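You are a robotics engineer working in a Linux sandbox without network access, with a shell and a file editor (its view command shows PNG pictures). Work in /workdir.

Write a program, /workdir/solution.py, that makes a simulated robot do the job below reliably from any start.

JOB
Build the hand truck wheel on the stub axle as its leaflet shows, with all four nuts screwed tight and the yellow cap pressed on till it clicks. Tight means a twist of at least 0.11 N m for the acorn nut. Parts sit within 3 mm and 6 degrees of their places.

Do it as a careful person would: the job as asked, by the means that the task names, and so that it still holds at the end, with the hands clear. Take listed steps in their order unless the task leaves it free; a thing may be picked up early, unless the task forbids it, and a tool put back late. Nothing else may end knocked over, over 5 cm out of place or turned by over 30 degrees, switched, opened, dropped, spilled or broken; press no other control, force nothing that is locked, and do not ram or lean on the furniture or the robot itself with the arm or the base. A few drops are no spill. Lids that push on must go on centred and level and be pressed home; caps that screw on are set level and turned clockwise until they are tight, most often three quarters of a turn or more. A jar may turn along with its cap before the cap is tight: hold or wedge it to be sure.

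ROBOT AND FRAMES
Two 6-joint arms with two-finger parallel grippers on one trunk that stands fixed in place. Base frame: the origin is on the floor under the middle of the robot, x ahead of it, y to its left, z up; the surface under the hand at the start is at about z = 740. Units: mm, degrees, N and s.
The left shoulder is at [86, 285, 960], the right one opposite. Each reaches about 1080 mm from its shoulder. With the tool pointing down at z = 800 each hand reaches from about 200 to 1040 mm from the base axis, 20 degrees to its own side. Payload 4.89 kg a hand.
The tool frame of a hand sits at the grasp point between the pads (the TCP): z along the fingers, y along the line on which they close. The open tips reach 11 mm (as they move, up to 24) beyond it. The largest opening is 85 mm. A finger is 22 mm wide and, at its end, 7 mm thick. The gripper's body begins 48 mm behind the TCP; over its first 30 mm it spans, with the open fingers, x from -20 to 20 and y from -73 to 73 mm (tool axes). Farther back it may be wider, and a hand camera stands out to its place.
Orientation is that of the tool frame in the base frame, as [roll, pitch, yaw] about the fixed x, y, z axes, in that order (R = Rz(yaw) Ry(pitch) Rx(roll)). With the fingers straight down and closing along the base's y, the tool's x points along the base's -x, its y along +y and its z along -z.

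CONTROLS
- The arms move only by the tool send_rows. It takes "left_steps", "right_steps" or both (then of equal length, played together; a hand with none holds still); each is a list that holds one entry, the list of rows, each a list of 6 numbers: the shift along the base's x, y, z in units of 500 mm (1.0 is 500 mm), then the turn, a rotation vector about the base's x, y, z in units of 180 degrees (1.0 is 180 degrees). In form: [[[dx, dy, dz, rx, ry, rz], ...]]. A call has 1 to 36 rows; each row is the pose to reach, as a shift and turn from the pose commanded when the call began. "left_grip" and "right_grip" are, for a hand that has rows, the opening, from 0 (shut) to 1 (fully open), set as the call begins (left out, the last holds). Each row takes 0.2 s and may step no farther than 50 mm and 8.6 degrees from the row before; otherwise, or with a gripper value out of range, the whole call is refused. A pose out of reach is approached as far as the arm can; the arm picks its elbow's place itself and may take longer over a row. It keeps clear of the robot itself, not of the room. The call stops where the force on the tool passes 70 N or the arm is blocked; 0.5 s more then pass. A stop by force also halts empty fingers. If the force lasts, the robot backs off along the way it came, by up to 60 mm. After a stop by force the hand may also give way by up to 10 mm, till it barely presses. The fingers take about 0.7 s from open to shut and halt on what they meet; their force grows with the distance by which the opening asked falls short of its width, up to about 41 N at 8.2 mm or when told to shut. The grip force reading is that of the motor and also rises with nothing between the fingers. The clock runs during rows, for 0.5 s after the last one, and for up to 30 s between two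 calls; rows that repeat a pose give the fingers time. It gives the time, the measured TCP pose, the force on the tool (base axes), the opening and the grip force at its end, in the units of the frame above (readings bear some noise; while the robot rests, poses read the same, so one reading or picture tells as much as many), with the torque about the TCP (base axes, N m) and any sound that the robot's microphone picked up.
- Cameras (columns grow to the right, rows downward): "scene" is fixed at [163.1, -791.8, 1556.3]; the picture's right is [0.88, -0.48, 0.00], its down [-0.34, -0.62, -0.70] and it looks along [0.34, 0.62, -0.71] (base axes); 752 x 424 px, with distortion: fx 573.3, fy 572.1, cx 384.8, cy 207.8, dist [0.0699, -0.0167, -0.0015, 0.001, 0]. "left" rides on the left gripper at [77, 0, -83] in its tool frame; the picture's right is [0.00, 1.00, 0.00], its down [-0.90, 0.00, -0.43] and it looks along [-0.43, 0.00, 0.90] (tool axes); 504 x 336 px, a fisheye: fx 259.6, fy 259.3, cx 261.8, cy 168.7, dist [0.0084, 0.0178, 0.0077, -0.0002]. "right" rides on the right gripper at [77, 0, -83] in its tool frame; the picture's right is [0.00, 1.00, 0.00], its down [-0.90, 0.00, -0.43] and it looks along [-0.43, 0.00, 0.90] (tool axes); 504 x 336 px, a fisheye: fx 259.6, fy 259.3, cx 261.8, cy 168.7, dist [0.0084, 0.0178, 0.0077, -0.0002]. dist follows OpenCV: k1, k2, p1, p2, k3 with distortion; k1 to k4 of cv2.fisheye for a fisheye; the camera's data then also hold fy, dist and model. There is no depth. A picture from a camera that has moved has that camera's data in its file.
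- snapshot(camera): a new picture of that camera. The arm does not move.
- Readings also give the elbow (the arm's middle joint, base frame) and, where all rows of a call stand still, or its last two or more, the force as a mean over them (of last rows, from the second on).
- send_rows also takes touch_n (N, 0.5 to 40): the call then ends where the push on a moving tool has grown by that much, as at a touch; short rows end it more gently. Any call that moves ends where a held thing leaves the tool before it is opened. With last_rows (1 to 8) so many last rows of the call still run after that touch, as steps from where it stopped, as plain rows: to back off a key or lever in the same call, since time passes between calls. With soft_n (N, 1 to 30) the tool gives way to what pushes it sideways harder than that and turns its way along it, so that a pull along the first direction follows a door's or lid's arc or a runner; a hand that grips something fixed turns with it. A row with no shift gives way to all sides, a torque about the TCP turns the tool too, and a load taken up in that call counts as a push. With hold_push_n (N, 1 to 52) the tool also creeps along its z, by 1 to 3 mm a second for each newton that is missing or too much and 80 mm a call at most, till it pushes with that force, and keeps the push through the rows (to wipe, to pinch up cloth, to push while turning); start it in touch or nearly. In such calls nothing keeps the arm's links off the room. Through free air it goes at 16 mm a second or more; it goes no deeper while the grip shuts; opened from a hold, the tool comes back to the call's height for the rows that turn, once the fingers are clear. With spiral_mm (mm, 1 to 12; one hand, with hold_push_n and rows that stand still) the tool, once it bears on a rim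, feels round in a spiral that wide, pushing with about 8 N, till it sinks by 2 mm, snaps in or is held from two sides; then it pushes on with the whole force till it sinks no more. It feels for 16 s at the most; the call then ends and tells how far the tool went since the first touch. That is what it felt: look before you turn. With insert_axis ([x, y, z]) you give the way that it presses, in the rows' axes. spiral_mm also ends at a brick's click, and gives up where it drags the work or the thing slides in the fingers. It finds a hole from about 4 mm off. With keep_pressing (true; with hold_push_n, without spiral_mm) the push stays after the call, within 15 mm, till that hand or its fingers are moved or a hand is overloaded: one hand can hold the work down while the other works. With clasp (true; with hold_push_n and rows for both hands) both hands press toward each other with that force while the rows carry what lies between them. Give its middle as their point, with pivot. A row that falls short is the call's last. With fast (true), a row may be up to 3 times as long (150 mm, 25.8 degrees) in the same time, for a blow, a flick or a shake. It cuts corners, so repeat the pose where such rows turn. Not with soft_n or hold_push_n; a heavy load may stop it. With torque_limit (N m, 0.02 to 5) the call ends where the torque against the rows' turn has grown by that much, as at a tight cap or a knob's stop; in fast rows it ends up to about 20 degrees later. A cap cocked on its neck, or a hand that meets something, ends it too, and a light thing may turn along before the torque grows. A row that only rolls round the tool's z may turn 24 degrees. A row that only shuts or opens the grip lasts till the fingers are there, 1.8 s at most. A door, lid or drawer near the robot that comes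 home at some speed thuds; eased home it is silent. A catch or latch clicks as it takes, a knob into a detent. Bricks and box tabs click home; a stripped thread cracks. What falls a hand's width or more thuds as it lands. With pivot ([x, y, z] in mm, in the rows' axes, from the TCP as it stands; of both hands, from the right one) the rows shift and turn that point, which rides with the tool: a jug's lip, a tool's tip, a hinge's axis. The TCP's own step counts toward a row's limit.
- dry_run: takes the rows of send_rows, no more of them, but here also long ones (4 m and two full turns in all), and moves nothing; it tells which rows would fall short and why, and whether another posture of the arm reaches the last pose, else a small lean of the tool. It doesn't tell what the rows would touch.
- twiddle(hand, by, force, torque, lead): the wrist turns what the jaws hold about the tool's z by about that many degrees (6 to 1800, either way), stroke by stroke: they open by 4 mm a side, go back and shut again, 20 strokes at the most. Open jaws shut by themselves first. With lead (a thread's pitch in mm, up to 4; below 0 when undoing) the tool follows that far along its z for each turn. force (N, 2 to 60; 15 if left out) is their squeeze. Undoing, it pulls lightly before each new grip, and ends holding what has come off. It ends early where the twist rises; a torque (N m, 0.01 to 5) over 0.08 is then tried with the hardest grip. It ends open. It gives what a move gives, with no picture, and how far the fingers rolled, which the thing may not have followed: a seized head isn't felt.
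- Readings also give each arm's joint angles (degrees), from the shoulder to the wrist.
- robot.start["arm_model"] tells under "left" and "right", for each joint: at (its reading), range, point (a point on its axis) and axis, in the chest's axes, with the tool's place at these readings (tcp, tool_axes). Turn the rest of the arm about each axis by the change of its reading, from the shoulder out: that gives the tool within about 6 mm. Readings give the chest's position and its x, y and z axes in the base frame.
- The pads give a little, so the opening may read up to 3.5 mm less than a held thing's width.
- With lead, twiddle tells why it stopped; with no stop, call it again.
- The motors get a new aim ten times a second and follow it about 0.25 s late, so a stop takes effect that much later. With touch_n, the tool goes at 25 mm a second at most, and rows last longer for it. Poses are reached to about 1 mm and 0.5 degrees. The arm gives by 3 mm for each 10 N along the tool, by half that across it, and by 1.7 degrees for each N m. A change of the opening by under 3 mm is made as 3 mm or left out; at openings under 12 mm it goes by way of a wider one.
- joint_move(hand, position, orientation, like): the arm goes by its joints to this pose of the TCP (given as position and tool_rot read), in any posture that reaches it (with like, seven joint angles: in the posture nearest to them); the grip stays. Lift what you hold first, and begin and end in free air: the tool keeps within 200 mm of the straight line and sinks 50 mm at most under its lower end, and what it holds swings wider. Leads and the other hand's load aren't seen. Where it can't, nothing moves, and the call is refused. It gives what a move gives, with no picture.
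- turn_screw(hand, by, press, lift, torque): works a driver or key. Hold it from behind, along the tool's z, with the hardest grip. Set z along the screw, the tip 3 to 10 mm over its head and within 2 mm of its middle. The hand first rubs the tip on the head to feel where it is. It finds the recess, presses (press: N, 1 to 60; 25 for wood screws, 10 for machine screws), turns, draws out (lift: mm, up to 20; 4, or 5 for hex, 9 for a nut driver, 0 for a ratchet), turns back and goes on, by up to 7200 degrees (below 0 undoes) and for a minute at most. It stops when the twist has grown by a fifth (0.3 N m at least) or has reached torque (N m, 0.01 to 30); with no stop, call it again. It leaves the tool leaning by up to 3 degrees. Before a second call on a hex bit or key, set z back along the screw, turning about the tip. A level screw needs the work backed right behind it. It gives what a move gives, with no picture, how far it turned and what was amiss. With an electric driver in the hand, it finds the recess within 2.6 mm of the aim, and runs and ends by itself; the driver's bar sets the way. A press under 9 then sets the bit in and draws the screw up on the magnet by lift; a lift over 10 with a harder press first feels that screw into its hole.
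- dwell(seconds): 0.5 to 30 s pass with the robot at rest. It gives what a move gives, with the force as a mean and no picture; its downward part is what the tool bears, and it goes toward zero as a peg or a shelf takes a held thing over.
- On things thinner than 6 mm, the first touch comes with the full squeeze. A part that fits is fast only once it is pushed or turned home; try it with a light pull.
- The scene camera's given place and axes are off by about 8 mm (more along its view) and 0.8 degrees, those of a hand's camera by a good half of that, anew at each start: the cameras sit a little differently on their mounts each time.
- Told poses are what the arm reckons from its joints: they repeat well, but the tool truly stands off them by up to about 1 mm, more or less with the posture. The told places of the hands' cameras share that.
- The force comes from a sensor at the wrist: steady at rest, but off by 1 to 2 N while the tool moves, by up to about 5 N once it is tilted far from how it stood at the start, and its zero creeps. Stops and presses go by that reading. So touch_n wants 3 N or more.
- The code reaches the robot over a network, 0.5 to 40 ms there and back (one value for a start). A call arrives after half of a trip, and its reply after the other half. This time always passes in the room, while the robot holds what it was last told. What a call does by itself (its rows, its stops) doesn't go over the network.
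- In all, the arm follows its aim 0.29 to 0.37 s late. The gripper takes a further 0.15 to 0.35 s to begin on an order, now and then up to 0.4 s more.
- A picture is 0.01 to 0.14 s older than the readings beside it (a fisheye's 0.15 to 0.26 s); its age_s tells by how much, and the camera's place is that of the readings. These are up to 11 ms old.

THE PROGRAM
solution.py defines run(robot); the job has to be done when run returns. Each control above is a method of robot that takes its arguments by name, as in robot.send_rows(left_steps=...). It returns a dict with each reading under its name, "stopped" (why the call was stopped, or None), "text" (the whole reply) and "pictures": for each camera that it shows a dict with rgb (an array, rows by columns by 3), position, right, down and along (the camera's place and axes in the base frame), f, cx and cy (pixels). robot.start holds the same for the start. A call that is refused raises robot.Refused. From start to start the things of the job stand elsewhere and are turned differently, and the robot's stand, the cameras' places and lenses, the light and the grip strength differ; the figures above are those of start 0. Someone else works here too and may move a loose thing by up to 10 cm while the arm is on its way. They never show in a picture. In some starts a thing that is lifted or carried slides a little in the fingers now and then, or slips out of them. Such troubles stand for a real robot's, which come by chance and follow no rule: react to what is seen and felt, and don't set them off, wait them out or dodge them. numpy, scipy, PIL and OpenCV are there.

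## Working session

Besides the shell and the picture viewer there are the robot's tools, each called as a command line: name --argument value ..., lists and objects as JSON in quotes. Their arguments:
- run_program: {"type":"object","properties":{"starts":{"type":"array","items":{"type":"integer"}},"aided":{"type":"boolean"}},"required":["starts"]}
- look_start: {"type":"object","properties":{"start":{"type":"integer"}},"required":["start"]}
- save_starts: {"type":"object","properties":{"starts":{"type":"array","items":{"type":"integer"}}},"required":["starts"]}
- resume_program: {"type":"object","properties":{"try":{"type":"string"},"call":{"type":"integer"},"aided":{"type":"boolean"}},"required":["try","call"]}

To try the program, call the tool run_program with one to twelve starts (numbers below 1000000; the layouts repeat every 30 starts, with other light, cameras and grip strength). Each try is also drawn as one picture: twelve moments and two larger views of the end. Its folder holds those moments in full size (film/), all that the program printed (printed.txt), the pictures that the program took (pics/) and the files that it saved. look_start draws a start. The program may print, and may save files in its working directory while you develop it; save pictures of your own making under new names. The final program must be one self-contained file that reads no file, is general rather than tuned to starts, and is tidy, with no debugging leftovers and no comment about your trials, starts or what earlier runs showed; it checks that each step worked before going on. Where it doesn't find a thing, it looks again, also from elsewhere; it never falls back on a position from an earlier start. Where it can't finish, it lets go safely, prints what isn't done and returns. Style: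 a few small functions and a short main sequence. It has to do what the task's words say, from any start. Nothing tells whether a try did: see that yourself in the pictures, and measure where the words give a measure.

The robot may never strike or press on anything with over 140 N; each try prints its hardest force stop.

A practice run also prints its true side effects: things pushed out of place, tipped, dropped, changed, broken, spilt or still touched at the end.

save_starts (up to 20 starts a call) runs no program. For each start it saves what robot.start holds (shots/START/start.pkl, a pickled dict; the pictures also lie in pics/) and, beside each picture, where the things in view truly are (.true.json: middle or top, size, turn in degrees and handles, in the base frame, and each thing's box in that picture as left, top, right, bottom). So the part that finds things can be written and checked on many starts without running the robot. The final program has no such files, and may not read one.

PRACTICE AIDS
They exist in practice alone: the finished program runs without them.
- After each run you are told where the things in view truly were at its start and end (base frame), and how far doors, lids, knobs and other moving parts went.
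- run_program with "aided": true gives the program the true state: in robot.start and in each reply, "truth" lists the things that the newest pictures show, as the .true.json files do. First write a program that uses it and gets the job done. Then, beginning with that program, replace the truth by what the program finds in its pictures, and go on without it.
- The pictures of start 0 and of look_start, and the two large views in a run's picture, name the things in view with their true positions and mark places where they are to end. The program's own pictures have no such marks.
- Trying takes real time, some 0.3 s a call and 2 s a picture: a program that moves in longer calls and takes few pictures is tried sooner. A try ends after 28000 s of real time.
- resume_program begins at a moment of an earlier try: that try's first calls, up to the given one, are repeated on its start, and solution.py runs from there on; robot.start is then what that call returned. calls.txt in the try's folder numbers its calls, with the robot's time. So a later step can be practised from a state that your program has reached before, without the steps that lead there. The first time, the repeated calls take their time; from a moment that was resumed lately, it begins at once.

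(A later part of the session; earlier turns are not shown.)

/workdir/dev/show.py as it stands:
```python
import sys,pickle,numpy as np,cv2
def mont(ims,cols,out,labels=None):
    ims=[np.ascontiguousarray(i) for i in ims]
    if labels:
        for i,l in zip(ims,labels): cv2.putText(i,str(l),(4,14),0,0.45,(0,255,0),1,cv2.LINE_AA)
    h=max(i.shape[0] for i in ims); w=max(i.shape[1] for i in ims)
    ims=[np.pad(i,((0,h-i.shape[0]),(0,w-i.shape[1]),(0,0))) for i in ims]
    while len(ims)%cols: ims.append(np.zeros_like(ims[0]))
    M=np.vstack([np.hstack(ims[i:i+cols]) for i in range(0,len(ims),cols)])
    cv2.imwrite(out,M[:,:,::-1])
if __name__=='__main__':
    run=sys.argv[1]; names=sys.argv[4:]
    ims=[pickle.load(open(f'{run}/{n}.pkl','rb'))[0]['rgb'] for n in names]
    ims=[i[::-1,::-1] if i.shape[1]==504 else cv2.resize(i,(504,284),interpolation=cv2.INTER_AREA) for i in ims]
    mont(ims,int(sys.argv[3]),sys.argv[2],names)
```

```bash
cd /workdir; cat src/f_cell.py src/g_job.py
```

```text
# ---------------------------------------------------------------- finding and fetching parts

def grip_at(kind, foot, frame, lean, height, floor=TABLE - .5, spin=None):
    """(tool point, tool, hold) for fingers that close along the frame's y and lean from its z, the
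    low corner of their tips at a height over the foot and not under the floor. With a spin, the
    frame is that far from the way that the part's foot points as it lies."""
    part, tool = PARTS[kind], frame @ down(0, lean)
    width = part.height if spin in (90, 270) else part.width
    slack = (kind != 'washer') * np.array([np.clip(lean / 6, -5, 5), 0, 11 * abs(np.sin(np.radians(lean)))])
    tip = foot + frame @ (slack + [0, part.wall, height])
    tip[2] = max(tip[2], floor + 11 * abs(tool[2, 0]))
    at = tip - tool[:, 2] * tip_reach(width)
    hold = Hold(kind, width, (foot - at) @ tool, tool.T @ frame)
    if spin is not None:
        hold.next_grip, hold.excess = (-spin, 25), 5.5
    return at, tool, hold


def grips(kind, foot, R):
    """Ways to grip a part as (detour, tool point, tool, hold); no detour means straight along its axis."""
    part, floor = PARTS[kind], lowest(PARTS[kind], foot, R)
    if tilt(R) < 60:
        spins = range(0, 360, 90 if part.studs else 60 if kind == 'nut' else 15)
        if tilt(R) > 8 and not part.studs:
            spins = heading(R[2]), heading(R[2]) + 180
        for spin, lean in product(spins, (0, -15, 15, -30, 30, -45)):
            height = min(part.tips, 1.5) if lean and not part.large else part.tips
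            yield abs(lean) / 2, *grip_at(kind, foot, R @ turn(Z, spin), lean, height)
    elif tilt(R) < 120:
        top = foot + R[:, 2] * part.height
        for (end, frame), lean in product([(foot, R), (top, R @ turn(X, 180))][:1 + part.two_sided], (-65, -55)):
            yield 1, *grip_at(kind, end, frame @ turn(Z, heading(frame[2])), lean, 2.5, floor + 1.5)
        # Where it cannot be stood up from here, it is first laid down elsewhere.
        under = np.array([*(foot + top)[:2] / 2, floor])
        for spin, lean in product((0, 90, 180, 270), (0, -15, 15, -30, 30)):
            frame = turn(Z, heading(foot - top) + spin)
            yield 60 + spin % 180 / 3, *grip_at(kind, under, frame, lean, 1.5, spin=spin)
    elif not part.large:
        # What is upside down is first laid on its side.
        for frame in (turn(Z, yaw) @ turn(Y, -90) for yaw in range(0, 360, 30)):
            side = foot + R[:, 2] * part.height / 2 - frame[:, 2] * part.radius
            yield 1, *grip_at(kind, side, frame, -65, 2.5, floor + 1.5, spin=0)


def cheapest(options):
    """The options whose first item, the cost, is finite, the cheapest first."""
    return sorted((option for option in options if option[0] < np.inf), key=lambda option: option[0])


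class Cell:
    """The two arms at the table; one works while the other rests."""

    def __init__(self, robot):
        self.arms = self.right, self.left = Arm(robot, 'right'), Arm(robot, 'left')
        self.busy, self.table, self.lost = self.right, None, None
        self.setbacks, self.random = 0, np.random.default_rng(0)

    def go(self, arm, at, tool, grip=None, hover=0):
        around = (self.table.posts(), self.table.floor()) if self.table else ()
        for other in self.arms:
            if other is not arm and np.linalg.norm(other.at - other.rest) > 20:
                other.travel(other.rest, down(), *around)
        self.busy = arm
        arm.travel(at, tool, *around, grip=grip, hover=hover)

    def effort(self, arm, at, tool, gap, posts, least_room=-8):
        """What speaks against a pose. After setbacks chance has a say, so that other poses get tried."""
        if not arm.reaches(at, tool):
            return np.inf
        spheres = arm.spheres(at, tool, gap)
        room, over_table = np.maximum(*gaps(spheres, posts)).min(), spheres[:, 2] - spheres[:, 3] - TABLE
        if room < least_room or np.any(over_table < np.where(spheres[:, 3], 8, -2)):
            return np.inf
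        return (180 - tilt(tool) + 5 * max(15 - room, 0) + 15 * (arm is not self.busy)
                + abs(arm.roll(at, tool) - arm.roll(arm.at, arm.tool)) / 20
                + self.random.uniform(0, 10 * min(self.setbacks, 4)))

    def find_stand(self):
        for at in ([540, -130, 1060], [620, -330, 1060], [620, 100, 1060]):
            self.go(self.right, np.array(at, float), down(), 85)
            plan = Plan([self.right.look()], np.array([650, at[1], TABLE + 8]), (250, 330))
            plate = cv2.blur(plan.colours[..., BLUE], (int(140 / plan.CELL) + 1, int(100 / plan.CELL) + 1))
            if plate.max() > .6:
                return plan.points[plate > plate.max() - .02].mean(0) - 8 * Z
        raise Trouble('the stub axle is not in sight')

    def calibrate(self, arm, doubt):
        """Fits the stand and the camera's mount to views from all round; returns the axle's foot."""
        aim, views, poses = self.table.axle + 8 * Z, [], []
        for yaw in range(-160, 180, 60):
            tools = [down(yaw, lean) for lean in (0, 20, -20)]
            options = [(aim - tool @ [-30, 0, 142], tool) for tool in tools]
            poses += cheapest((self.effort(arm, *pose, 85, self.table.posts()), *pose) for pose in options)[:1]
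        for _, at, tool in sorted(poses, key=lambda pose: arm.roll(*pose[1:])):
            with suppress(Unreachable):
                self.go(arm, at, tool, 85)
                views.append(arm.look())
        arm.mount[:] = 0
        freedom = np.diag([doubt, doubt, 0, 0, 0, 1, 4, 4, 4, .5, .5, .5])
        foot, _, _, sharpness = fit(views, STAND, self.table.axle, np.eye(3), freedom, (20, 12, 8, 5, 3, 3, 2, 2))
        if sharpness < 1.35:
            raise Trouble('the stub axle does not show clearly')
        return foot

    def overview(self):
        views = []
        for (arm, dy), (dx, lean) in product([(self.left, 330), (self.right, -330), (self.right, 0)], [(-72, -12), (90, 10)]):
            shift = self.random.uniform(-40, 40) * (self.setbacks > 0)
            with suppress(Unreachable):
                self.go(arm, self.table.axle + [dx, dy + shift, 300], down(shift / 2, lean), 85)
                views.append(arm.look())
        return views

    def list_things(self, views):
        for large in (True, False):
            self.table.note(views, self.table.axle, self.table.REACH, large)

    def survey(self):
        """Finds the axle, the leaflet and the parts."""
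        table = self.table = Table(self.find_stand())
        views = self.overview()
        table.find_leaflet(views[-1])
        table.axle = table.wheel = self.calibrate(self.right, 6)
        self.calibrate(self.left, .5)
        table.find_leaflet(views[-1])
        self.list_things(views)
        table.rests = [(*thing.at[:2], 25, TABLE + 14) for thing in table.things if thing.kind == 'washer']
        return True

    def look_at(self, point, distance):
        """Two views of the point, a quarter turn apart."""
        options, posts = [], self.table.posts()
        for arm, yaw, lean, away, quarter in product(self.arms, range(0, 360, 45), (0, -20, 20, -40, 40),
                                                     (distance, distance + 50), (90, -90)):
            tool = down(yaw, lean)
            at, other = point - away * tool[:, 2], tool @ turn(Z, quarter)
            if arm.reaches(at, tool) and abs(arm.roll(at, tool) + quarter) < arm.ROLL:
                cost = self.effort(arm, at, tool, 85, posts) + self.effort(arm, at, other, 85, posts)
                options.append((cost + 40 * (arm is self.left) + away, arm, at, tool, quarter))
        for _, arm, at, tool, quarter in cheapest(options)[:30]:
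            with suppress(Unreachable):
                self.go(arm, at, tool, 85)
                first = arm.look()
                arm.spin(quarter)
                return [first, arm.look()]
        raise Trouble('there is no room to look at a part')

    def examine(self, thing, kind):
        """Looks closely at a listed thing and its neighbours; returns it if it is of this kind or a twin."""
        part = PARTS[kind]
        views = self.look_at(thing.at, 62 + .9 * part.radius)
        self.table.things.remove(thing)
        if part.large:
            self.table.note(views, thing.at, 160, True)
        self.table.note(views, thing.at, 120, False)
        if result := recognise(views, kind, thing.at):
            kind, foot, R = result
            found = Thing(kind, foot + R[:, 2] * PARTS[kind].height / 2, pose=(foot, R))
            if not self.table.is_false_nut(found):
                self.table.add(found)
                return found

    def look_for_lost(self):
        """Lists what may be the dropped part, on the table or on top of something."""
        lost, self.lost, part = self.lost, None, PARTS[self.lost.kind]
        views = self.look_at(np.array([*lost.at[:2], TABLE + 40]), 150)
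        self.table.note(views, lost.at, 200, part.large)
        known = [thing.at for thing in self.table.things if thing.kind in twins(lost.kind)]
        spots = [Thing(lost.kind, point, strength)
                 for strength, point in spots_in_depth(views, part, lost.at, 130, TABLE + 90)]
        self.table.things += [spot for spot in spots if not self.table.is_false_nut(spot)
                              and all(apart(spot.at, at) > 20 for at in known)][:3]

    def doubt(self, thing, kind):
        """What speaks against looking at the thing for this kind; other colours count after setbacks only."""
        if thing.kind in twins(kind):
            return apart(thing.at, self.busy.at) / 2000 + .3 * (thing.kind != kind) - min(thing.strength, .75)
        alike = PARTS[thing.kind].large == PARTS[kind].large
        return self.random.uniform(1, 2) - thing.strength if alike and self.setbacks > 1 else np.inf

    def find(self, kind):
        """A loose part of this kind, with its pose."""
        if self.lost:
            self.look_for_lost()
        tried = [self.table.site(step) + PARTS[step.kind].height / 2 * Z for step in self.table.mounted
                 if step.kind in twins(kind)]
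        for _ in range(8):
            likely = cheapest((self.doubt(thing, kind), thing) for thing in self.table.things
                              if all(np.linalg.norm(thing.at - at) > 20 for at in tried))
            if not likely:
                break
            tried.append(likely[0][1].at)
            found = self.examine(likely[0][1], kind)
            if found and found.kind == kind:
                return found
        self.list_things(self.overview())
        if self.setbacks % 2:
            self.lost = Thing(kind, self.table.axle + [60, 0, 0] @ turn(Z, self.random.uniform(0, 360)))
        raise Trouble(f'no {kind} found')

    def places(self, arm, hold, near):
        """Tool poses that set the held part on a free spot where the right hand gets at it well."""
        part, posts = PARTS[hold.kind], self.table.posts()
        spots = [spot for spot in self.table.free_spots(part, near) if 380 < apart(spot, self.right.base) < 840]
        for first in range(0, len(spots), 12):
            options = []
            for spot, yaw in product(spots[first:first + 12], range(0, 360, 30)):
                at, tool = hold.tool_pose(spot, turn(Z, yaw))
                if (cost := self.effort(arm, at + 5 * Z, tool, hold.width + 14, posts, 8)) < np.inf:
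                    again = grip_at(hold.kind, spot, turn(Z, yaw + hold.next_grip[0]), hold.next_grip[1], max(part.tips, 2))
                    cost += self.effort(self.right, *again[:2], part.width + 40, posts)
                    options.append((cost + apart(spot, near) / 10, at, tool))
            yield from (option[1:] for option in cheapest(options)[:4])

    def take(self, thing, aside=False):
        """Picks the thing up. True if the right hand now holds it ready to be mounted; otherwise it
        has been stood upright on a free spot."""
        part, posts, options = PARTS[thing.kind], self.table.posts(without=thing), []
        thing.strength = 0.
        for arm, (detour, at, tool, hold), spare in product(self.arms, grips(thing.kind, *thing.pose), (19, 11)):
            ready, opening = arm is self.right and not detour and not aside, hold.width + spare + 6 * bool(part.wall)
            cost = self.effort(arm, at, tool, opening, posts) + 50 * (not ready) + detour - spare
            options.append((cost, arm, at, tool, hold, opening, ready))
        for _, arm, at, tool, hold, opening, ready in cheapest(options)[:30]:
            if ready or next(self.places(arm, hold, thing.at), None):
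                with suppress(Unreachable):
                    self.go(arm, at, tool, opening, hover=25)
                    break
        else:
            raise Trouble(f'there is no way to grip the {thing.kind}')
        if arm.lower(25, 6) < 21:
            raise Trouble(f'the fingers met something over the {thing.kind}')
        if not -4 < arm.grip(0) - hold.width < hold.excess:
            arm.grip(opening)
            raise Trouble(f'the fingers missed the {thing.kind}')
        hold.foot[2] += (at - arm.read('position')) @ tool[:, 2]
        arm.hold = hold
        self.table.things.remove(thing)
        if not ready:
            self.put_down(arm)
        return ready

    def put_down(self, arm):
        for at, tool in self.places(arm, arm.hold, arm.at):
            with suppress(Unreachable):
                self.go(arm, at, tool, hover=14)
                return self.let_go(arm, 16)
        raise Trouble(f'there is no room for the {arm.hold.kind}')

    def let_go(self, arm, depth):
        """Lowers what the hand holds until it rests, and opens the fingers."""
        arm.lower(depth, 4)
        hold, arm.hold, part = arm.hold, None, PARTS[arm.hold.kind]
        arm.grip(hold.width + 14)
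        self.table.add(Thing(hold.kind, arm.at + arm.tool @ (hold.foot + hold.R[:, 2] * part.height / 2)))

    def recover(self, trouble):
        """Empties the hand after a setback."""
        print(trouble.args[0])
        self.setbacks, arm = self.setbacks + 1, self.busy
        if isinstance(trouble, Dropped):
            self.lost = trouble.args[1]
            arm.grip(PARTS[self.lost.kind].width + 10)
        try:
            if arm.hold and self.setbacks % 4:
                self.put_down(arm)
            elif arm.hold:
                self.let_go(arm, 170)
        except Trouble as further:
            self.recover(further)

    def persist(self, action, *arguments, attempts=14):
        """Repeats the action until it reports success; False if it never does."""
        self.setbacks = 0
        for _ in range(attempts):
            try:
                if action(*arguments):
                    return True
            except Trouble as trouble:
                self.recover(trouble)
        return False


# ---------------------------------------------------------------- building the wheel

def make_room(cell):
    """Moves off one small part that the wheel would hide; True once none is left."""
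    if cell.lost:
        cell.look_for_lost()
    for thing in sorted(cell.table.things, key=lambda thing: -thing.strength):
        if thing.kind in ('nut', 'washer', 'cap') and 50 < apart(thing.at, cell.table.axle) < WHEEL_ROOM:
            if (found := cell.examine(thing, thing.kind)) and found.kind != 'sleeve':
                cell.take(found, aside=True)
            return False
    return True


def check_seat(view, hold, at, tool):
    """Corrects the hold by a picture, for the part may have slid or tipped in the fingers."""
    part, results = PARTS[hold.kind], []
    doubt = errors((1, .3, 1.5), (1.5 if part.wall else .5, 2, 3 * part.studs), tool)
    for slide in range(0, min(int(part.height - part.tips), 13), 4):
        foot, R, _, sharpness = fit([view], part.bodies, at + tool @ (hold.foot + slide * Z), tool @ hold.R, doubt)
        results.append((sharpness - slide / 80, foot, R))
    _, foot, R = max(results, key=lambda result: result[0])
    hold.foot, hold.R = (foot - at) @ tool, tool.T @ R


def aim(cell, step):
    """Holds the part over its site, checks in a picture how it sits in the fingers and lines it up."""
    arm, table, hold = cell.right, cell.table, cell.right.hold

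    def pose(quarter):
        over = np.array([*table.site(step)[:2], TABLE + AXLE_HEIGHT + 15])
        return hold.tool_pose(over, turn(Z, table.wheel_yaw + quarter))

    quarter = min((0, 90, 180, 270), key=lambda q: cell.effort(arm, *pose(q), hold.width, table.posts()))
    cell.go(arm, *pose(quarter))
    view = arm.look()
    check_seat(view, hold, *arm.measured())
    if step.stud is not None and not table.find_wheel(view):
        raise Trouble('the studs do not show clearly')
    arm.move([pose(quarter)])


def slip_on(arm, step):
    """Lowers the held part onto the axle or stud as far as it or the fingers go."""
    hold, arm.heard = arm.hold, ''
    goal = max(step.seat + step.drive, step.ledge - hold.foot[2] + tip_reach(hold.width))
    engaged = (goal + step.entry) / 2

    def height():
        at, tool = arm.measured()
        return (at + tool @ hold.foot)[2] - TABLE

    arm.lower(height() - goal + (4 if step.drive else 1.5), 7, [height() - step.entry])
    if height() > engaged:
        arm.play([(arm.at, arm.tool)], hold_push_n=10, spiral_mm=4)
    if height() > engaged or step.kind == 'nut' and height() < goal - 3:
        raise Trouble(f'the {step.kind} does not go on')


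def press_home(arm):
    arm.lower(9, 19)
    if 'snap' not in arm.heard and 'click' not in arm.heard:
        raise Trouble('the cap did not click')


def tighten(arm, idle):
    """Nudges the nut on until the twist over idle is ample or forces the fingers apart, then eases off.
    True if the nut is tight."""
    twists, most, gap = [], 0., arm.read('finger_gap')
    for nudge in range(14):
        arm.spin(2.5)
        twists.append(arm.read('wrist_torque')[2] - idle)
        most, forced = max(most, sum(twists[-3:]) / 3), arm.read('finger_gap') > gap + 1
        if most > AMPLE or forced or nudge > 2 and most < .04 or arm.roll(arm.at, arm.tool) > arm.ROLL + 3:
            break
    for _ in range(4):
        if arm.read('wrist_torque')[2] - idle > .06:
            arm.spin(-2.5)
    return most > (TIGHT if forced else AMPLE)


def screw_down(arm, table, step):
    """Turns the nut in the fingers clockwise, stroke by stroke, until it is down and tight."""
    at, thread = table.site(step) + (11.5 + tip_reach(13)) * Z, step.drive / PITCH * 360
    idle = []
    while table.turned < 2 * thread:
        arm.grip(21)
        arm.move([(at, arm.tool)])
        arm.spin(-60 * ((arm.roll(arm.at, arm.tool) + arm.ROLL) // 60))
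        idle.append(arm.read('wrist_torque')[2])
        start = arm.roll(arm.at, arm.tool)
        if abs(arm.grip(0) - PARTS['nut'].width) > 3:
            raise Trouble('the nut is not between the fingers')
        stroke = 60 * ((arm.ROLL - start) // 60)
        quick = np.clip(thread - 300 - table.turned, 0, stroke)
        free = ((not quick or arm.spin(quick, torque_limit=.08))
                and (quick == stroke or arm.spin(stroke - quick, 6, torque_limit=.06)))
        tight = not free and tighten(arm, np.mean(idle[-5:]))
        table.turned += arm.roll(arm.at, arm.tool) - start
        if tight and table.turned < thread - 300:
            raise Trouble('the nut binds before it is down')
        if tight:
            return
    raise Trouble('the nut does not get tight')


def straighten(arm, table):
    """Turns the wheel, by the nut in the fingers, so that it stands as in the leaflet."""
    back, table.wheel_yaw = turn(Z, SPRING_BACK - table.wheel_yaw), 0.
    arm.play([(table.wheel + back @ (arm.at - table.wheel), back @ arm.tool)] * 2, twist=2)


def is_on(cell, step, colour=0.):
    """Looks whether the part is on its site, with at least this much of its colour showing."""
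    arm, table, part = cell.right, cell.table, PARTS[step.kind]
    height = max(TABLE + step.seat + part.height + 45 + .7 * part.radius, TABLE + AXLE_HEIGHT + 30)
    yaw = table.wheel_yaw + 90 * round(heading(-arm.tool[:, 0]) / 90)
    cell.go(arm, np.array([*table.site(step)[:2], height]), down(yaw), 85)
    view = arm.look()
    if HUB in table.mounted:
        table.find_wheel(view, step.stud)
    site, doubt = table.site(step), errors((.7, .7, 2 + step.drive / 3), (1.5, 1.5, 4 * part.studs))
    foot, R, _, sharpness = fit([view], part.bodies, site, turn(Z, table.wheel_yaw), doubt)
    return (sharpness > .9 and view.colour_share(part, foot, R) >= colour
            and apart(foot, site) < 4 and -6 < foot[2] - site[2] < 6 + step.drive and tilt(R) < 7)


def has_fallen_on(cell, step):
    """Whether a part that was lost is on its site; if it has yet to be driven home, it is gripped there."""
    arm, table, part = cell.right, cell.table, PARTS[step.kind]
    if not cell.lost or apart(cell.lost.at, table.site(step)) > 25 or not is_on(cell, step, part.shows):
        return False
    if not step.drive:
        return True
    foot = table.site(step) + step.drive * Z
    poses = [grip_at(step.kind, foot, turn(Z, table.wheel_yaw + yaw), 0, part.tips)[:2] for yaw in (0, 90, 180, 270)]
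    cell.go(arm, *min(poses, key=lambda pose: abs(arm.roll(*pose))), part.width + 12, hover=25)
    if arm.lower(25, 6) > 21 and abs(arm.grip(0) - part.width) < 2.5:
        return True
    arm.grip(part.width + 12)
    return False


def mount(cell, step):
    """One attempt at a step; True if the part is on."""
    arm, table = cell.right, cell.table
    if not has_fallen_on(cell, step):
        if not cell.take(cell.find(step.kind)):
            return False
        table.turned = 0.
        aim(cell, step)
        slip_on(arm, step)
    arm.hold, cell.lost = None, Thing(step.kind, table.site(step))
    try:
        if step.kind == 'cap':
            press_home(arm)
        elif step.kind == 'nut':
            screw_down(arm, table, step)
            straighten(arm, table)
    finally:
        arm.grip(PARTS[step.kind].width + 9)
    if not step.drive and not is_on(cell, step):
        raise Trouble(f'the {step.kind} is not in its place')
    table.mounted.append(step)
    cell.lost = None
    return True


def withdraw(cell):
    for arm in cell.arms:
        cell.persist(lambda: cell.go(arm, arm.rest, down()) or True, attempts=2)


def run(robot):
    cell, steps = Cell(robot), list(STEPS)
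    if cell.persist(cell.survey, attempts=3):
        while steps:
            if steps[0].kind in ('hub', 'tire'):
                cell.persist(make_room, cell)
            if not cell.persist(mount, cell, steps[0]):
                break
            steps.pop(0)
    withdraw(cell)
    print('Not done: ' + ', '.join(step.kind for step in steps) if steps else 'The wheel is built.')
```

```bash
cd /workdir; cat dev/footer.py; cat dev/lg.sh; ls runs | tail -14; grep -n "==== mount" runs/021_start34/log.txt
```

```text
# ================================================================ dev only
import pickle, time, sys, traceback, base64
np.set_printoptions(suppress=True, precision=2, linewidth=250)
RESUME = None
KIND = {'plate': 'rim', **{k: k for k in PARTS}}
def say(*a):
    with open('log.txt', 'a') as f: f.write(' '.join(map(str, a)) + '\n')
def print(*a): say('!!!', *a); sys.stdout.write(f'[{Spy.t:.0f}] ' + ' '.join(map(str, a)) + '\n')
class Spy:
    t, n, truth, looks, states = 0, 0, None, [], {}
    def __init__(s, robot): s.robot, s.start, s.Refused = robot, robot.start, robot.Refused
    def send_rows(s, **k):
        r = s.robot.send_rows(**k); Spy.n += 1; Spy.t = r['t']; side = 'right' if 'right_steps' in k else 'left'
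        g = lambda n: np.array(r[f'{side}_{n}'])
        who = [f.name for f in traceback.extract_stack()[-5:-1] if f.name not in ('play', 'move', 'wrapped')]
        o = {a.replace(side + '_', ''): (round(b * 85) if 'grip' in a else b) for a, b in k.items() if 'steps' not in a and b is not False}
        extra = [l for l in r['text'].split('\n') if 'reach' in l or 'spiral' in l or 'felt' in l or ('hold_push_n' in k and ':' not in l)]
        say(f"  {Spy.n} t{r['t']:.0f} {side[0]} {'.'.join(who[-2:])} {len(k[side + '_steps'][0])} {o or ''} p{g('position')} F{g('contact_force')} Tz{g('wrist_torque')[2]} gap{g('finger_gap')} q{np.delete(g('joint angles'), 2).round().astype(int).tolist()}",
            (r['stopped'] or '')[:75], r.get('heard') or '', extra or '')
        if 'spiral_mm' in k: say('   SPIRAL', r['text'].split('\n')[-3:])
        return r
    def dry_run(s, **k):
        r = s.robot.dry_run(**k); Spy.n += 1
        if 'every row is in reach' not in r['text']: say(f'  {Spy.n} DRY', r['text'][:260].replace('\n', ' '))
        return r
    def snapshot(s, **k):
        r = s.robot.snapshot(**k); Spy.n += 1; Spy.truth = r.get('truth'); return r
def true_of(kind, at):
    ts = [t for t in Spy.truth or [] if KIND.get(t['name'].split()[-1]) == kind]
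    return min(ts, key=lambda t: np.linalg.norm(t['centre'] - at)) if ts else None
def versus(kind, foot, R):
    c = foot + R[:, 2] * PARTS[kind].height / 2; t = true_of(kind, c)
    return f"{kind} c{c} tilt {tilt(R):.1f} yaw {heading(R[:, 0]):.1f} dir {heading(-R[:, 2]):.0f}" + (f" | err {c - t['centre']} true tilt {t['tilt']} yaw {t['yaw']}" if t else '')
_look = Arm.look
def look(arm):
    v = _look(arm); who = [f.name for f in traceback.extract_stack()[-4:-1]]
    v.n = Spy.n; Spy.looks.append(dict(n=Spy.n, who=who, side=arm.side, pose=arm.measured(), gap=arm.read('finger_gap'), mount=arm.mount.copy(), truth=Spy.truth,
                                       picture={k: x for k, x in v.picture.items() if k != 'rgb'}))
    pickle.dump(Spy.looks, open('looks.pkl', 'wb')); return v
Arm.look = look
_fit = fit
def fit(views, bodies, foot, R, *a):
    r = _fit(views, bodies, foot, R, *a); who = sys._getframe(1).f_code.co_name
    if who == 'check_seat': return r
    if who == 'match' and len(a[-1]) == 3 and a[-1][0] == 6: pass
    elif who != 'measure':
        kind = next((k for k, p in PARTS.items() if p.bodies is bodies), None)
        say(f' FIT {who} #{views[-1].n} moved {r[0] - foot} turned {turn_between(R, r[1])} len {r[2]:.0f} sharp {r[3]:.2f}', versus(kind, *r[:2]) if kind else (r[0], round(heading(r[1][:, 0]), 1), views[0].mount if bodies is STAND else (t := true_of('hub', r[0])) and (t['centre'], t['yaw'] % 90)))
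    return r
fit.__name__ = 'fit'
_cs = check_seat
def check_seat(view, hold, at, tool):
    f0, R0 = at + tool @ hold.foot, tool @ hold.R; _cs(view, hold, at, tool); f, R = at + tool @ hold.foot, tool @ hold.R
    say(f' FIT aim #{view.n} moved {f - f0} turned {turn_between(R0, R)} len 0 sharp 0', versus(hold.kind, f, R))
_tighten = tighten
def tighten(*a):
    r = _tighten(*a); say(f' TWIST {r:.3f} idle {a[1]:.3f}'); return r
_fw = Table.find_wheel
def find_wheel(tb, view, *a):
    r = _fw(tb, view, *a); t = true_of('hub', tb.wheel); say(f' WHEEL #{view.n} {r} {tb.wheel} yaw {tb.wheel_yaw:.1f}', t and (t['centre'], (t['yaw'] + 45) % 90 - 45)); return r
Table.find_wheel = find_wheel
_measure = measure
def measure(views, part, middle):
    r = _measure(views, part, middle); kind = next(k for k, p in PARTS.items() if p is part)
    say(f' MEASURE #{views[-1].n} merit {r[0]:.1f} sharp {r[1]:.2f}', versus(kind, *r[2:])); return r
_examine = Cell.examine
def examine(cell, thing, kind):
    say(f'EXAMINE {thing.kind} {thing.at} {thing.strength:.2f} for {kind}'); return _examine(cell, thing, kind)
Cell.examine = examine
_take = Cell.take
def take(cell, thing, aside=False):
    say(f'TAKE {thing.kind} {thing.at} aside={aside}'); return _take(cell, thing, aside)
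Cell.take = take
_screw = screw_down
def screw_down(*a):
    _screw(*a); say('SCREWED', a[1].turned)
_persist = Cell.persist
def persist(cell, action, *a, **k):
    tb = cell.table
    if tb:
        say(f'==== {action.__name__} {a[1:]} call {Spy.n} t{Spy.t:.0f}', ' '.join(f'{t.kind}{t.at[:2].round()}{t.strength:.2f}' for t in tb.things))
        Spy.states[Spy.n] = dict(axle=tb.axle, wheel=tb.wheel, wheel_yaw=tb.wheel_yaw, leaflet=tb.leaflet, rests=tb.rests, done=len(tb.mounted),
            things=[(t.kind, t.at, t.strength) for t in tb.things], arms=[(x.mount.copy(), x.at, x.tool) for x in cell.arms], busy=cell.busy.side, n=Spy.n)
        pickle.dump(Spy.states, open('states.pkl', 'wb'))
    if RESUME and action.__name__ == 'survey':
        s = pickle.loads(base64.b64decode(RESUME)); tb = cell.table = Table(s['axle']); Spy.n = s['n']
        tb.wheel, tb.wheel_yaw, tb.leaflet, tb.rests, tb.mounted = s['wheel'], s['wheel_yaw'], s['leaflet'], s['rests'], STEPS[:s['done']]
        tb.things = [Thing(*t) for t in s['things']]; cell.busy = getattr(cell, s['busy'])
        for x, (m, at, tool) in zip(cell.arms, s['arms']): x.mount[:], x.at, x.tool = m, at, tool
        return True
    if action.__name__ == 'mount' and a[1] in tb.mounted: return True
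    if action.__name__ == 'make_room' and RESUME and len(tb.mounted) > 6: return True
    if action.__name__ == 'mount' and STEPS.index(a[1]) >= STOP: return False
    return _persist(cell, action, *a, **k)
Cell.persist = persist
STOP = 99
_run = run
def run(robot):
    try: _run(Spy(robot))
    except Exception: say(traceback.format_exc()); print('CRASH', traceback.format_exc().split('\n')[-2][:200])
#!/bin/bash
# lg.sh RUN FROM_T TO_T
awk -v a=$2 -v b=$3 '{ if (match($0,/^  [0-9]+ t[0-9]+/)) { split($0,f," "); t=substr(f[2],2)+0 } if (t>=a && t<=b) print }' runs/$1/log.txt | sed 's/stopped in row/row/; s/(right hand): //; s/the force on the tool changed by as much as/TOUCH/; s/the torque grew by the amount asked.*/TORQUE/; s/np.float64//g; s/array//g' | grep -v SPIRAL | cut -c1-${4:-190}
020_start52
020_start53
021_start30
021_start31
021_start34
021_start35
021_start36
021_start39
021_start40
021_start42
021_start55
021_start56
021_start57
021_start58
25:==== mount (Step(kind='collar', seat=14, entry=98, ledge=29, drive=0.0, stud=None),) call 62 t64 tire[455. -19.]0.97 rim[ 519. -517.]0.94 hub[ 509. -297.]0.92 cap[ 643. -327.]0.99 collar[ 725. -153.]0.96 nut[549. 137.]0.92 nut[703. 123.]0.92 nut[681. -95.]0.85 nut[865. 115.]0.79 sleeve[ 749. -209.]0.78 bearing[ 681. -413.]0.78 bearing[ 731. -291.]0.71 washer[ 783. -441.]0.70 washer[ 783. -377.]0.69 collar[413. -13.]0.46
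44:==== mount (Step(kind='washer', seat=30, entry=98, ledge=0.0, drive=0.0, stud=None),) call 83 t98 tire[455. -19.]0.97 rim[ 519. -517.]0.94 hub[ 509. -297.]0.92 cap[ 643. -327.]0.99 nut[549. 137.]0.92 nut[703. 123.]0.92 nut[865. 115.]0.79 bearing[ 681. -413.]0.78 bearing[ 731. -291.]0.71 washer[ 783. -441.]0.70 washer[ 783. -377.]0.69 collar[413. -13.]0.46 nut[681. -95.]0.96 cap[ 751. -207.]0.63
62:==== mount (Step(kind='bearing', seat=33, entry=98, ledge=0.0, drive=0.0, stud=None),) call 102 t125 tire[455. -19.]0.97 rim[ 519. -517.]0.94 hub[ 509. -297.]0.92 cap[ 643. -327.]0.99 nut[549. 137.]0.92 nut[703. 123.]0.92 nut[865. 115.]0.79 collar[413. -13.]0.46 nut[681. -95.]0.96 cap[ 751. -207.]0.63 washer[ 781. -441.]0.90 bearing[ 729. -293.]0.71 bearing[ 681. -413.]0.67 collar[ 793. -407.]0.21
115:==== mount (Step(kind='hub', seat=33, entry=44, ledge=0.0, drive=0.0, stud=None),) call 154 t196 sleeve[ 749. -208.]1.00 nut[730. -24.]1.00 cap[ 555. -399.]1.00 tire[455. -19.]0.97 rim[ 519. -517.]0.94 hub[ 509. -297.]0.92 nut[549. 137.]0.92 nut[703. 123.]0.92 nut[865. 115.]0.79 collar[413. -13.]0.46 washer[ 781. -441.]0.90 collar[ 793. -407.]0.21 bearing[ 681. -411.]0.66
135:==== mount (Step(kind='sleeve', seat=44, entry=98, ledge=79, drive=0.0, stud=None),) call 174 t226 sleeve[ 749. -208.]1.00 nut[730. -24.]1.00 tire[455. -19.]0.97 rim[ 519. -517.]0.94 nut[549. 137.]0.92 nut[703. 123.]0.92 nut[865. 115.]0.79 collar[413. -13.]0.46 washer[ 781. -441.]0.90 collar[ 793. -407.]0.21 bearing[ 681. -411.]0.66 cap[ 555. -397.]0.99
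157:==== mount (Step(kind='bearing', seat=68, entry=98, ledge=79, drive=0.0, stud=None),) call 194 t250 nut[730. -24.]1.00 tire[455. -19.]0.97 rim[ 519. -517.]0.94 nut[549. 137.]0.92 nut[703. 123.]0.92 nut[865. 115.]0.79 collar[413. -13.]0.46 washer[ 781. -441.]0.90 collar[ 793. -407.]0.21 bearing[ 681. -411.]0.66 cap[ 555. -397.]0.99
178:==== mount (Step(kind='tire', seat=29, entry=66, ledge=68, drive=0.0, stud=None),) call 213 t274 nut[730. -24.]1.00 tire[455. -19.]0.97 rim[ 519. -517.]0.94 nut[549. 137.]0.92 nut[703. 123.]0.92 nut[865. 115.]0.79 collar[413. -13.]0.46 cap[ 555. -397.]0.99 washer[ 785. -439.]0.88 collar[ 765. -453.]0.22
198:==== mount (Step(kind='rim', seat=67, entry=85, ledge=0.0, drive=0.0, stud=None),) call 232 t302 nut[730. -24.]1.00 rim[ 519. -517.]0.94 nut[549. 137.]0.92 nut[703. 123.]0.92 nut[865. 115.]0.79 cap[ 555. -397.]0.99 washer[ 785. -439.]0.88 collar[ 765. -453.]0.22 collar[415.   1.]0.55 collar[533. -95.]0.28
219:==== mount (Step(kind='nut', seat=69.5, entry=85, ledge=0.0, drive=7.5, stud=0),) call 251 t329 nut[730. -24.]1.00 nut[549. 137.]0.92 nut[703. 123.]0.92 nut[865. 115.]0.79 washer[ 785. -439.]0.88 collar[ 765. -453.]0.22 collar[415.   1.]0.55 collar[533. -95.]0.28 cap[ 555. -401.]0.98
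305:==== mount (Step(kind='nut', seat=69.5, entry=85, ledge=0.0, drive=7.5, stud=2),) call 333 t477 nut[703. 123.]0.92 nut[865. 115.]0.79 washer[ 785. -439.]0.88 collar[ 765. -453.]0.22 collar[415.   1.]0.55 collar[533. -95.]0.28 cap[ 555. -401.]0.98 collar[832. -94.]0.21 nut[548. 136.]0.88
406:==== mount (Step(kind='nut', seat=69.5, entry=85, ledge=0.0, drive=7.5, stud=1),) call 430 t650 nut[865. 115.]0.79 washer[ 785. -439.]0.88 collar[ 765. -453.]0.22 collar[415.   1.]0.55 collar[533. -95.]0.28 cap[ 555. -401.]0.98 collar[832. -94.]0.21 nut[551. 137.]0.83
494:==== mount (Step(kind='nut', seat=69.5, entry=85, ledge=0.0, drive=7.5, stud=3),) call 514 t799 nut[865. 115.]0.79 washer[ 785. -439.]0.88 collar[ 765. -453.]0.22 collar[415.   1.]0.55 collar[533. -95.]0.28 cap[ 555. -401.]0.98 collar[832. -94.]0.21
600:==== mount (Step(kind='washer', seat=79, entry=98, ledge=79, drive=0.0, stud=None),) call 618 t989 washer[ 785. -439.]0.88 collar[ 765. -453.]0.22 collar[415.   1.]0.55 collar[533. -95.]0.28 cap[ 555. -401.]0.98 collar[832. -94.]0.21
620:==== mount (Step(kind='cap', seat=83, entry=98, ledge=0.0, drive=2, stud=None),) call 638 t1015 collar[415.   1.]0.55 collar[533. -95.]0.28 cap[ 555. -401.]0.98 collar[832. -94.]0.21
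```

```bash
cd /workdir; cat dev/lib.py
```

```text
import glob,pickle,sys,time,re,os
for _f in sorted(glob.glob('/workdir/src/[a-y]_*.py')): exec(compile(open(_f).read(),_f,'exec'))
sys.path.insert(0,'/workdir/dev')
from show import mont
np.set_printoptions(suppress=True,precision=2,linewidth=200)
def ld(f): return pickle.load(open(f,'rb'))
def overlay(v,bodies,foot,R,size=300,half=None):
    eye,_=v.camera(); P,_=contour(bodies,(eye-foot)@R); q=v.pixels(P@R.T+foot)
    c=(q.min(0)+q.max(0))/2; h=half or np.abs(q-c).max()*1.3; k=size/2/h
    A=np.array([[k,0,size/2-k*c[0]],[0,k,size/2-k*c[1]]])
    im=cv2.warpAffine(v.picture['rgb'],A,(size,size),flags=cv2.INTER_CUBIC)
    for w in q: cv2.circle(im,tuple(int(round(a)) for a in A@[*w,1]),1 if size>250 else 0,(0,255,0),-1)
    return im[::-1,::-1]
CAL=ld('/workdir/out/cal.pkl')
KIND={'collar':'collar','washer':'washer','bearing':'bearing','hub':'hub','sleeve':'sleeve','tire':'tire','plate':'rim','nut':'nut','cap':'cap'}
def truth_pose(t):
    k=KIND[t['name'].split()[-1]]; c=np.array(t['centre'],float)
    if t['tilt']<10: R=turn(Z,t['yaw'])
    elif k=='nut': R=turn(Z,t['yaw']+90)@turn(Y,-90)
    else: R=turn(Y,-t['tilt'])
    return c-R[:,2]*t['size'][2]/2,R
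def pairs(kinds=None):
    for f in sorted(glob.glob('/workdir/runs/013_start*/*_a.pkl')):
        run='runs/'+f.split('/')[-2]; tag=f.split('/')[-1][:-6]; k=KIND[re.sub(r'\d','',tag)]
        if kinds and k not in kinds: continue
        m=CAL[run,'left' if k=='nut' else 'right'].copy()
        (pa,ra),(pb,rb)=ld(f),ld(f[:-5]+'b.pkl')
        c=np.array(pb['position'])+150*np.array(pb['along'])
        ts=[t for t in rb['truth'] if KIND.get(t['name'].split()[-1])==k]
        t=min(ts,key=lambda t:np.linalg.norm(t['centre']-c))
        yield run,tag,k,[V(pa,m),V(pb,m)],t

CAMAX=Rotation.from_matrix(np.array([[0,1,0],[-.9,0,-.43],[-.43,0,.9]]).T).as_matrix()
def toolpose(p):
    A=np.column_stack([p[a] for a in ('right','down','along')]); R=Rotation.from_matrix(A@CAMAX.T).as_matrix()
    return np.array(p['position'])-R@[77,0,-83],R
def V(p,m,gap=85): return View(p,m,*toolpose(p),gap)
SHAPES={k:p.bodies for k,p in PARTS.items()}; SHAPES['stand']=STAND
from PIL import Image
def looks(run):
    Ls=ld(f'/workdir/runs/{run}/looks.pkl'); fs=sorted((f for f in glob.glob(f'/workdir/runs/{run}/pics/*.png') if not os.path.basename(f).startswith('000')),key=lambda f:int(os.path.basename(f).split('_')[0]))
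    if len(fs)!=len(Ls): print('pics',len(fs),'looks',len(Ls))
    for L,f in zip(Ls,fs): L['file']=f
    return Ls
def view_of(run, L, mount=None):
    p=dict(L['picture']); p['rgb']=np.array(Image.open(L['file']).convert('RGB'))
    v=View(p,(L['mount'] if mount is None else mount).copy(),*L['pose'],L['gap']); v.n=L['n']; return v
def mounts(run): 
    s=ld(f'/workdir/runs/{run}/states.pkl'); s=s[min(s)]; return dict(right=s['arms'][0][0],left=s['arms'][1][0]),s
```

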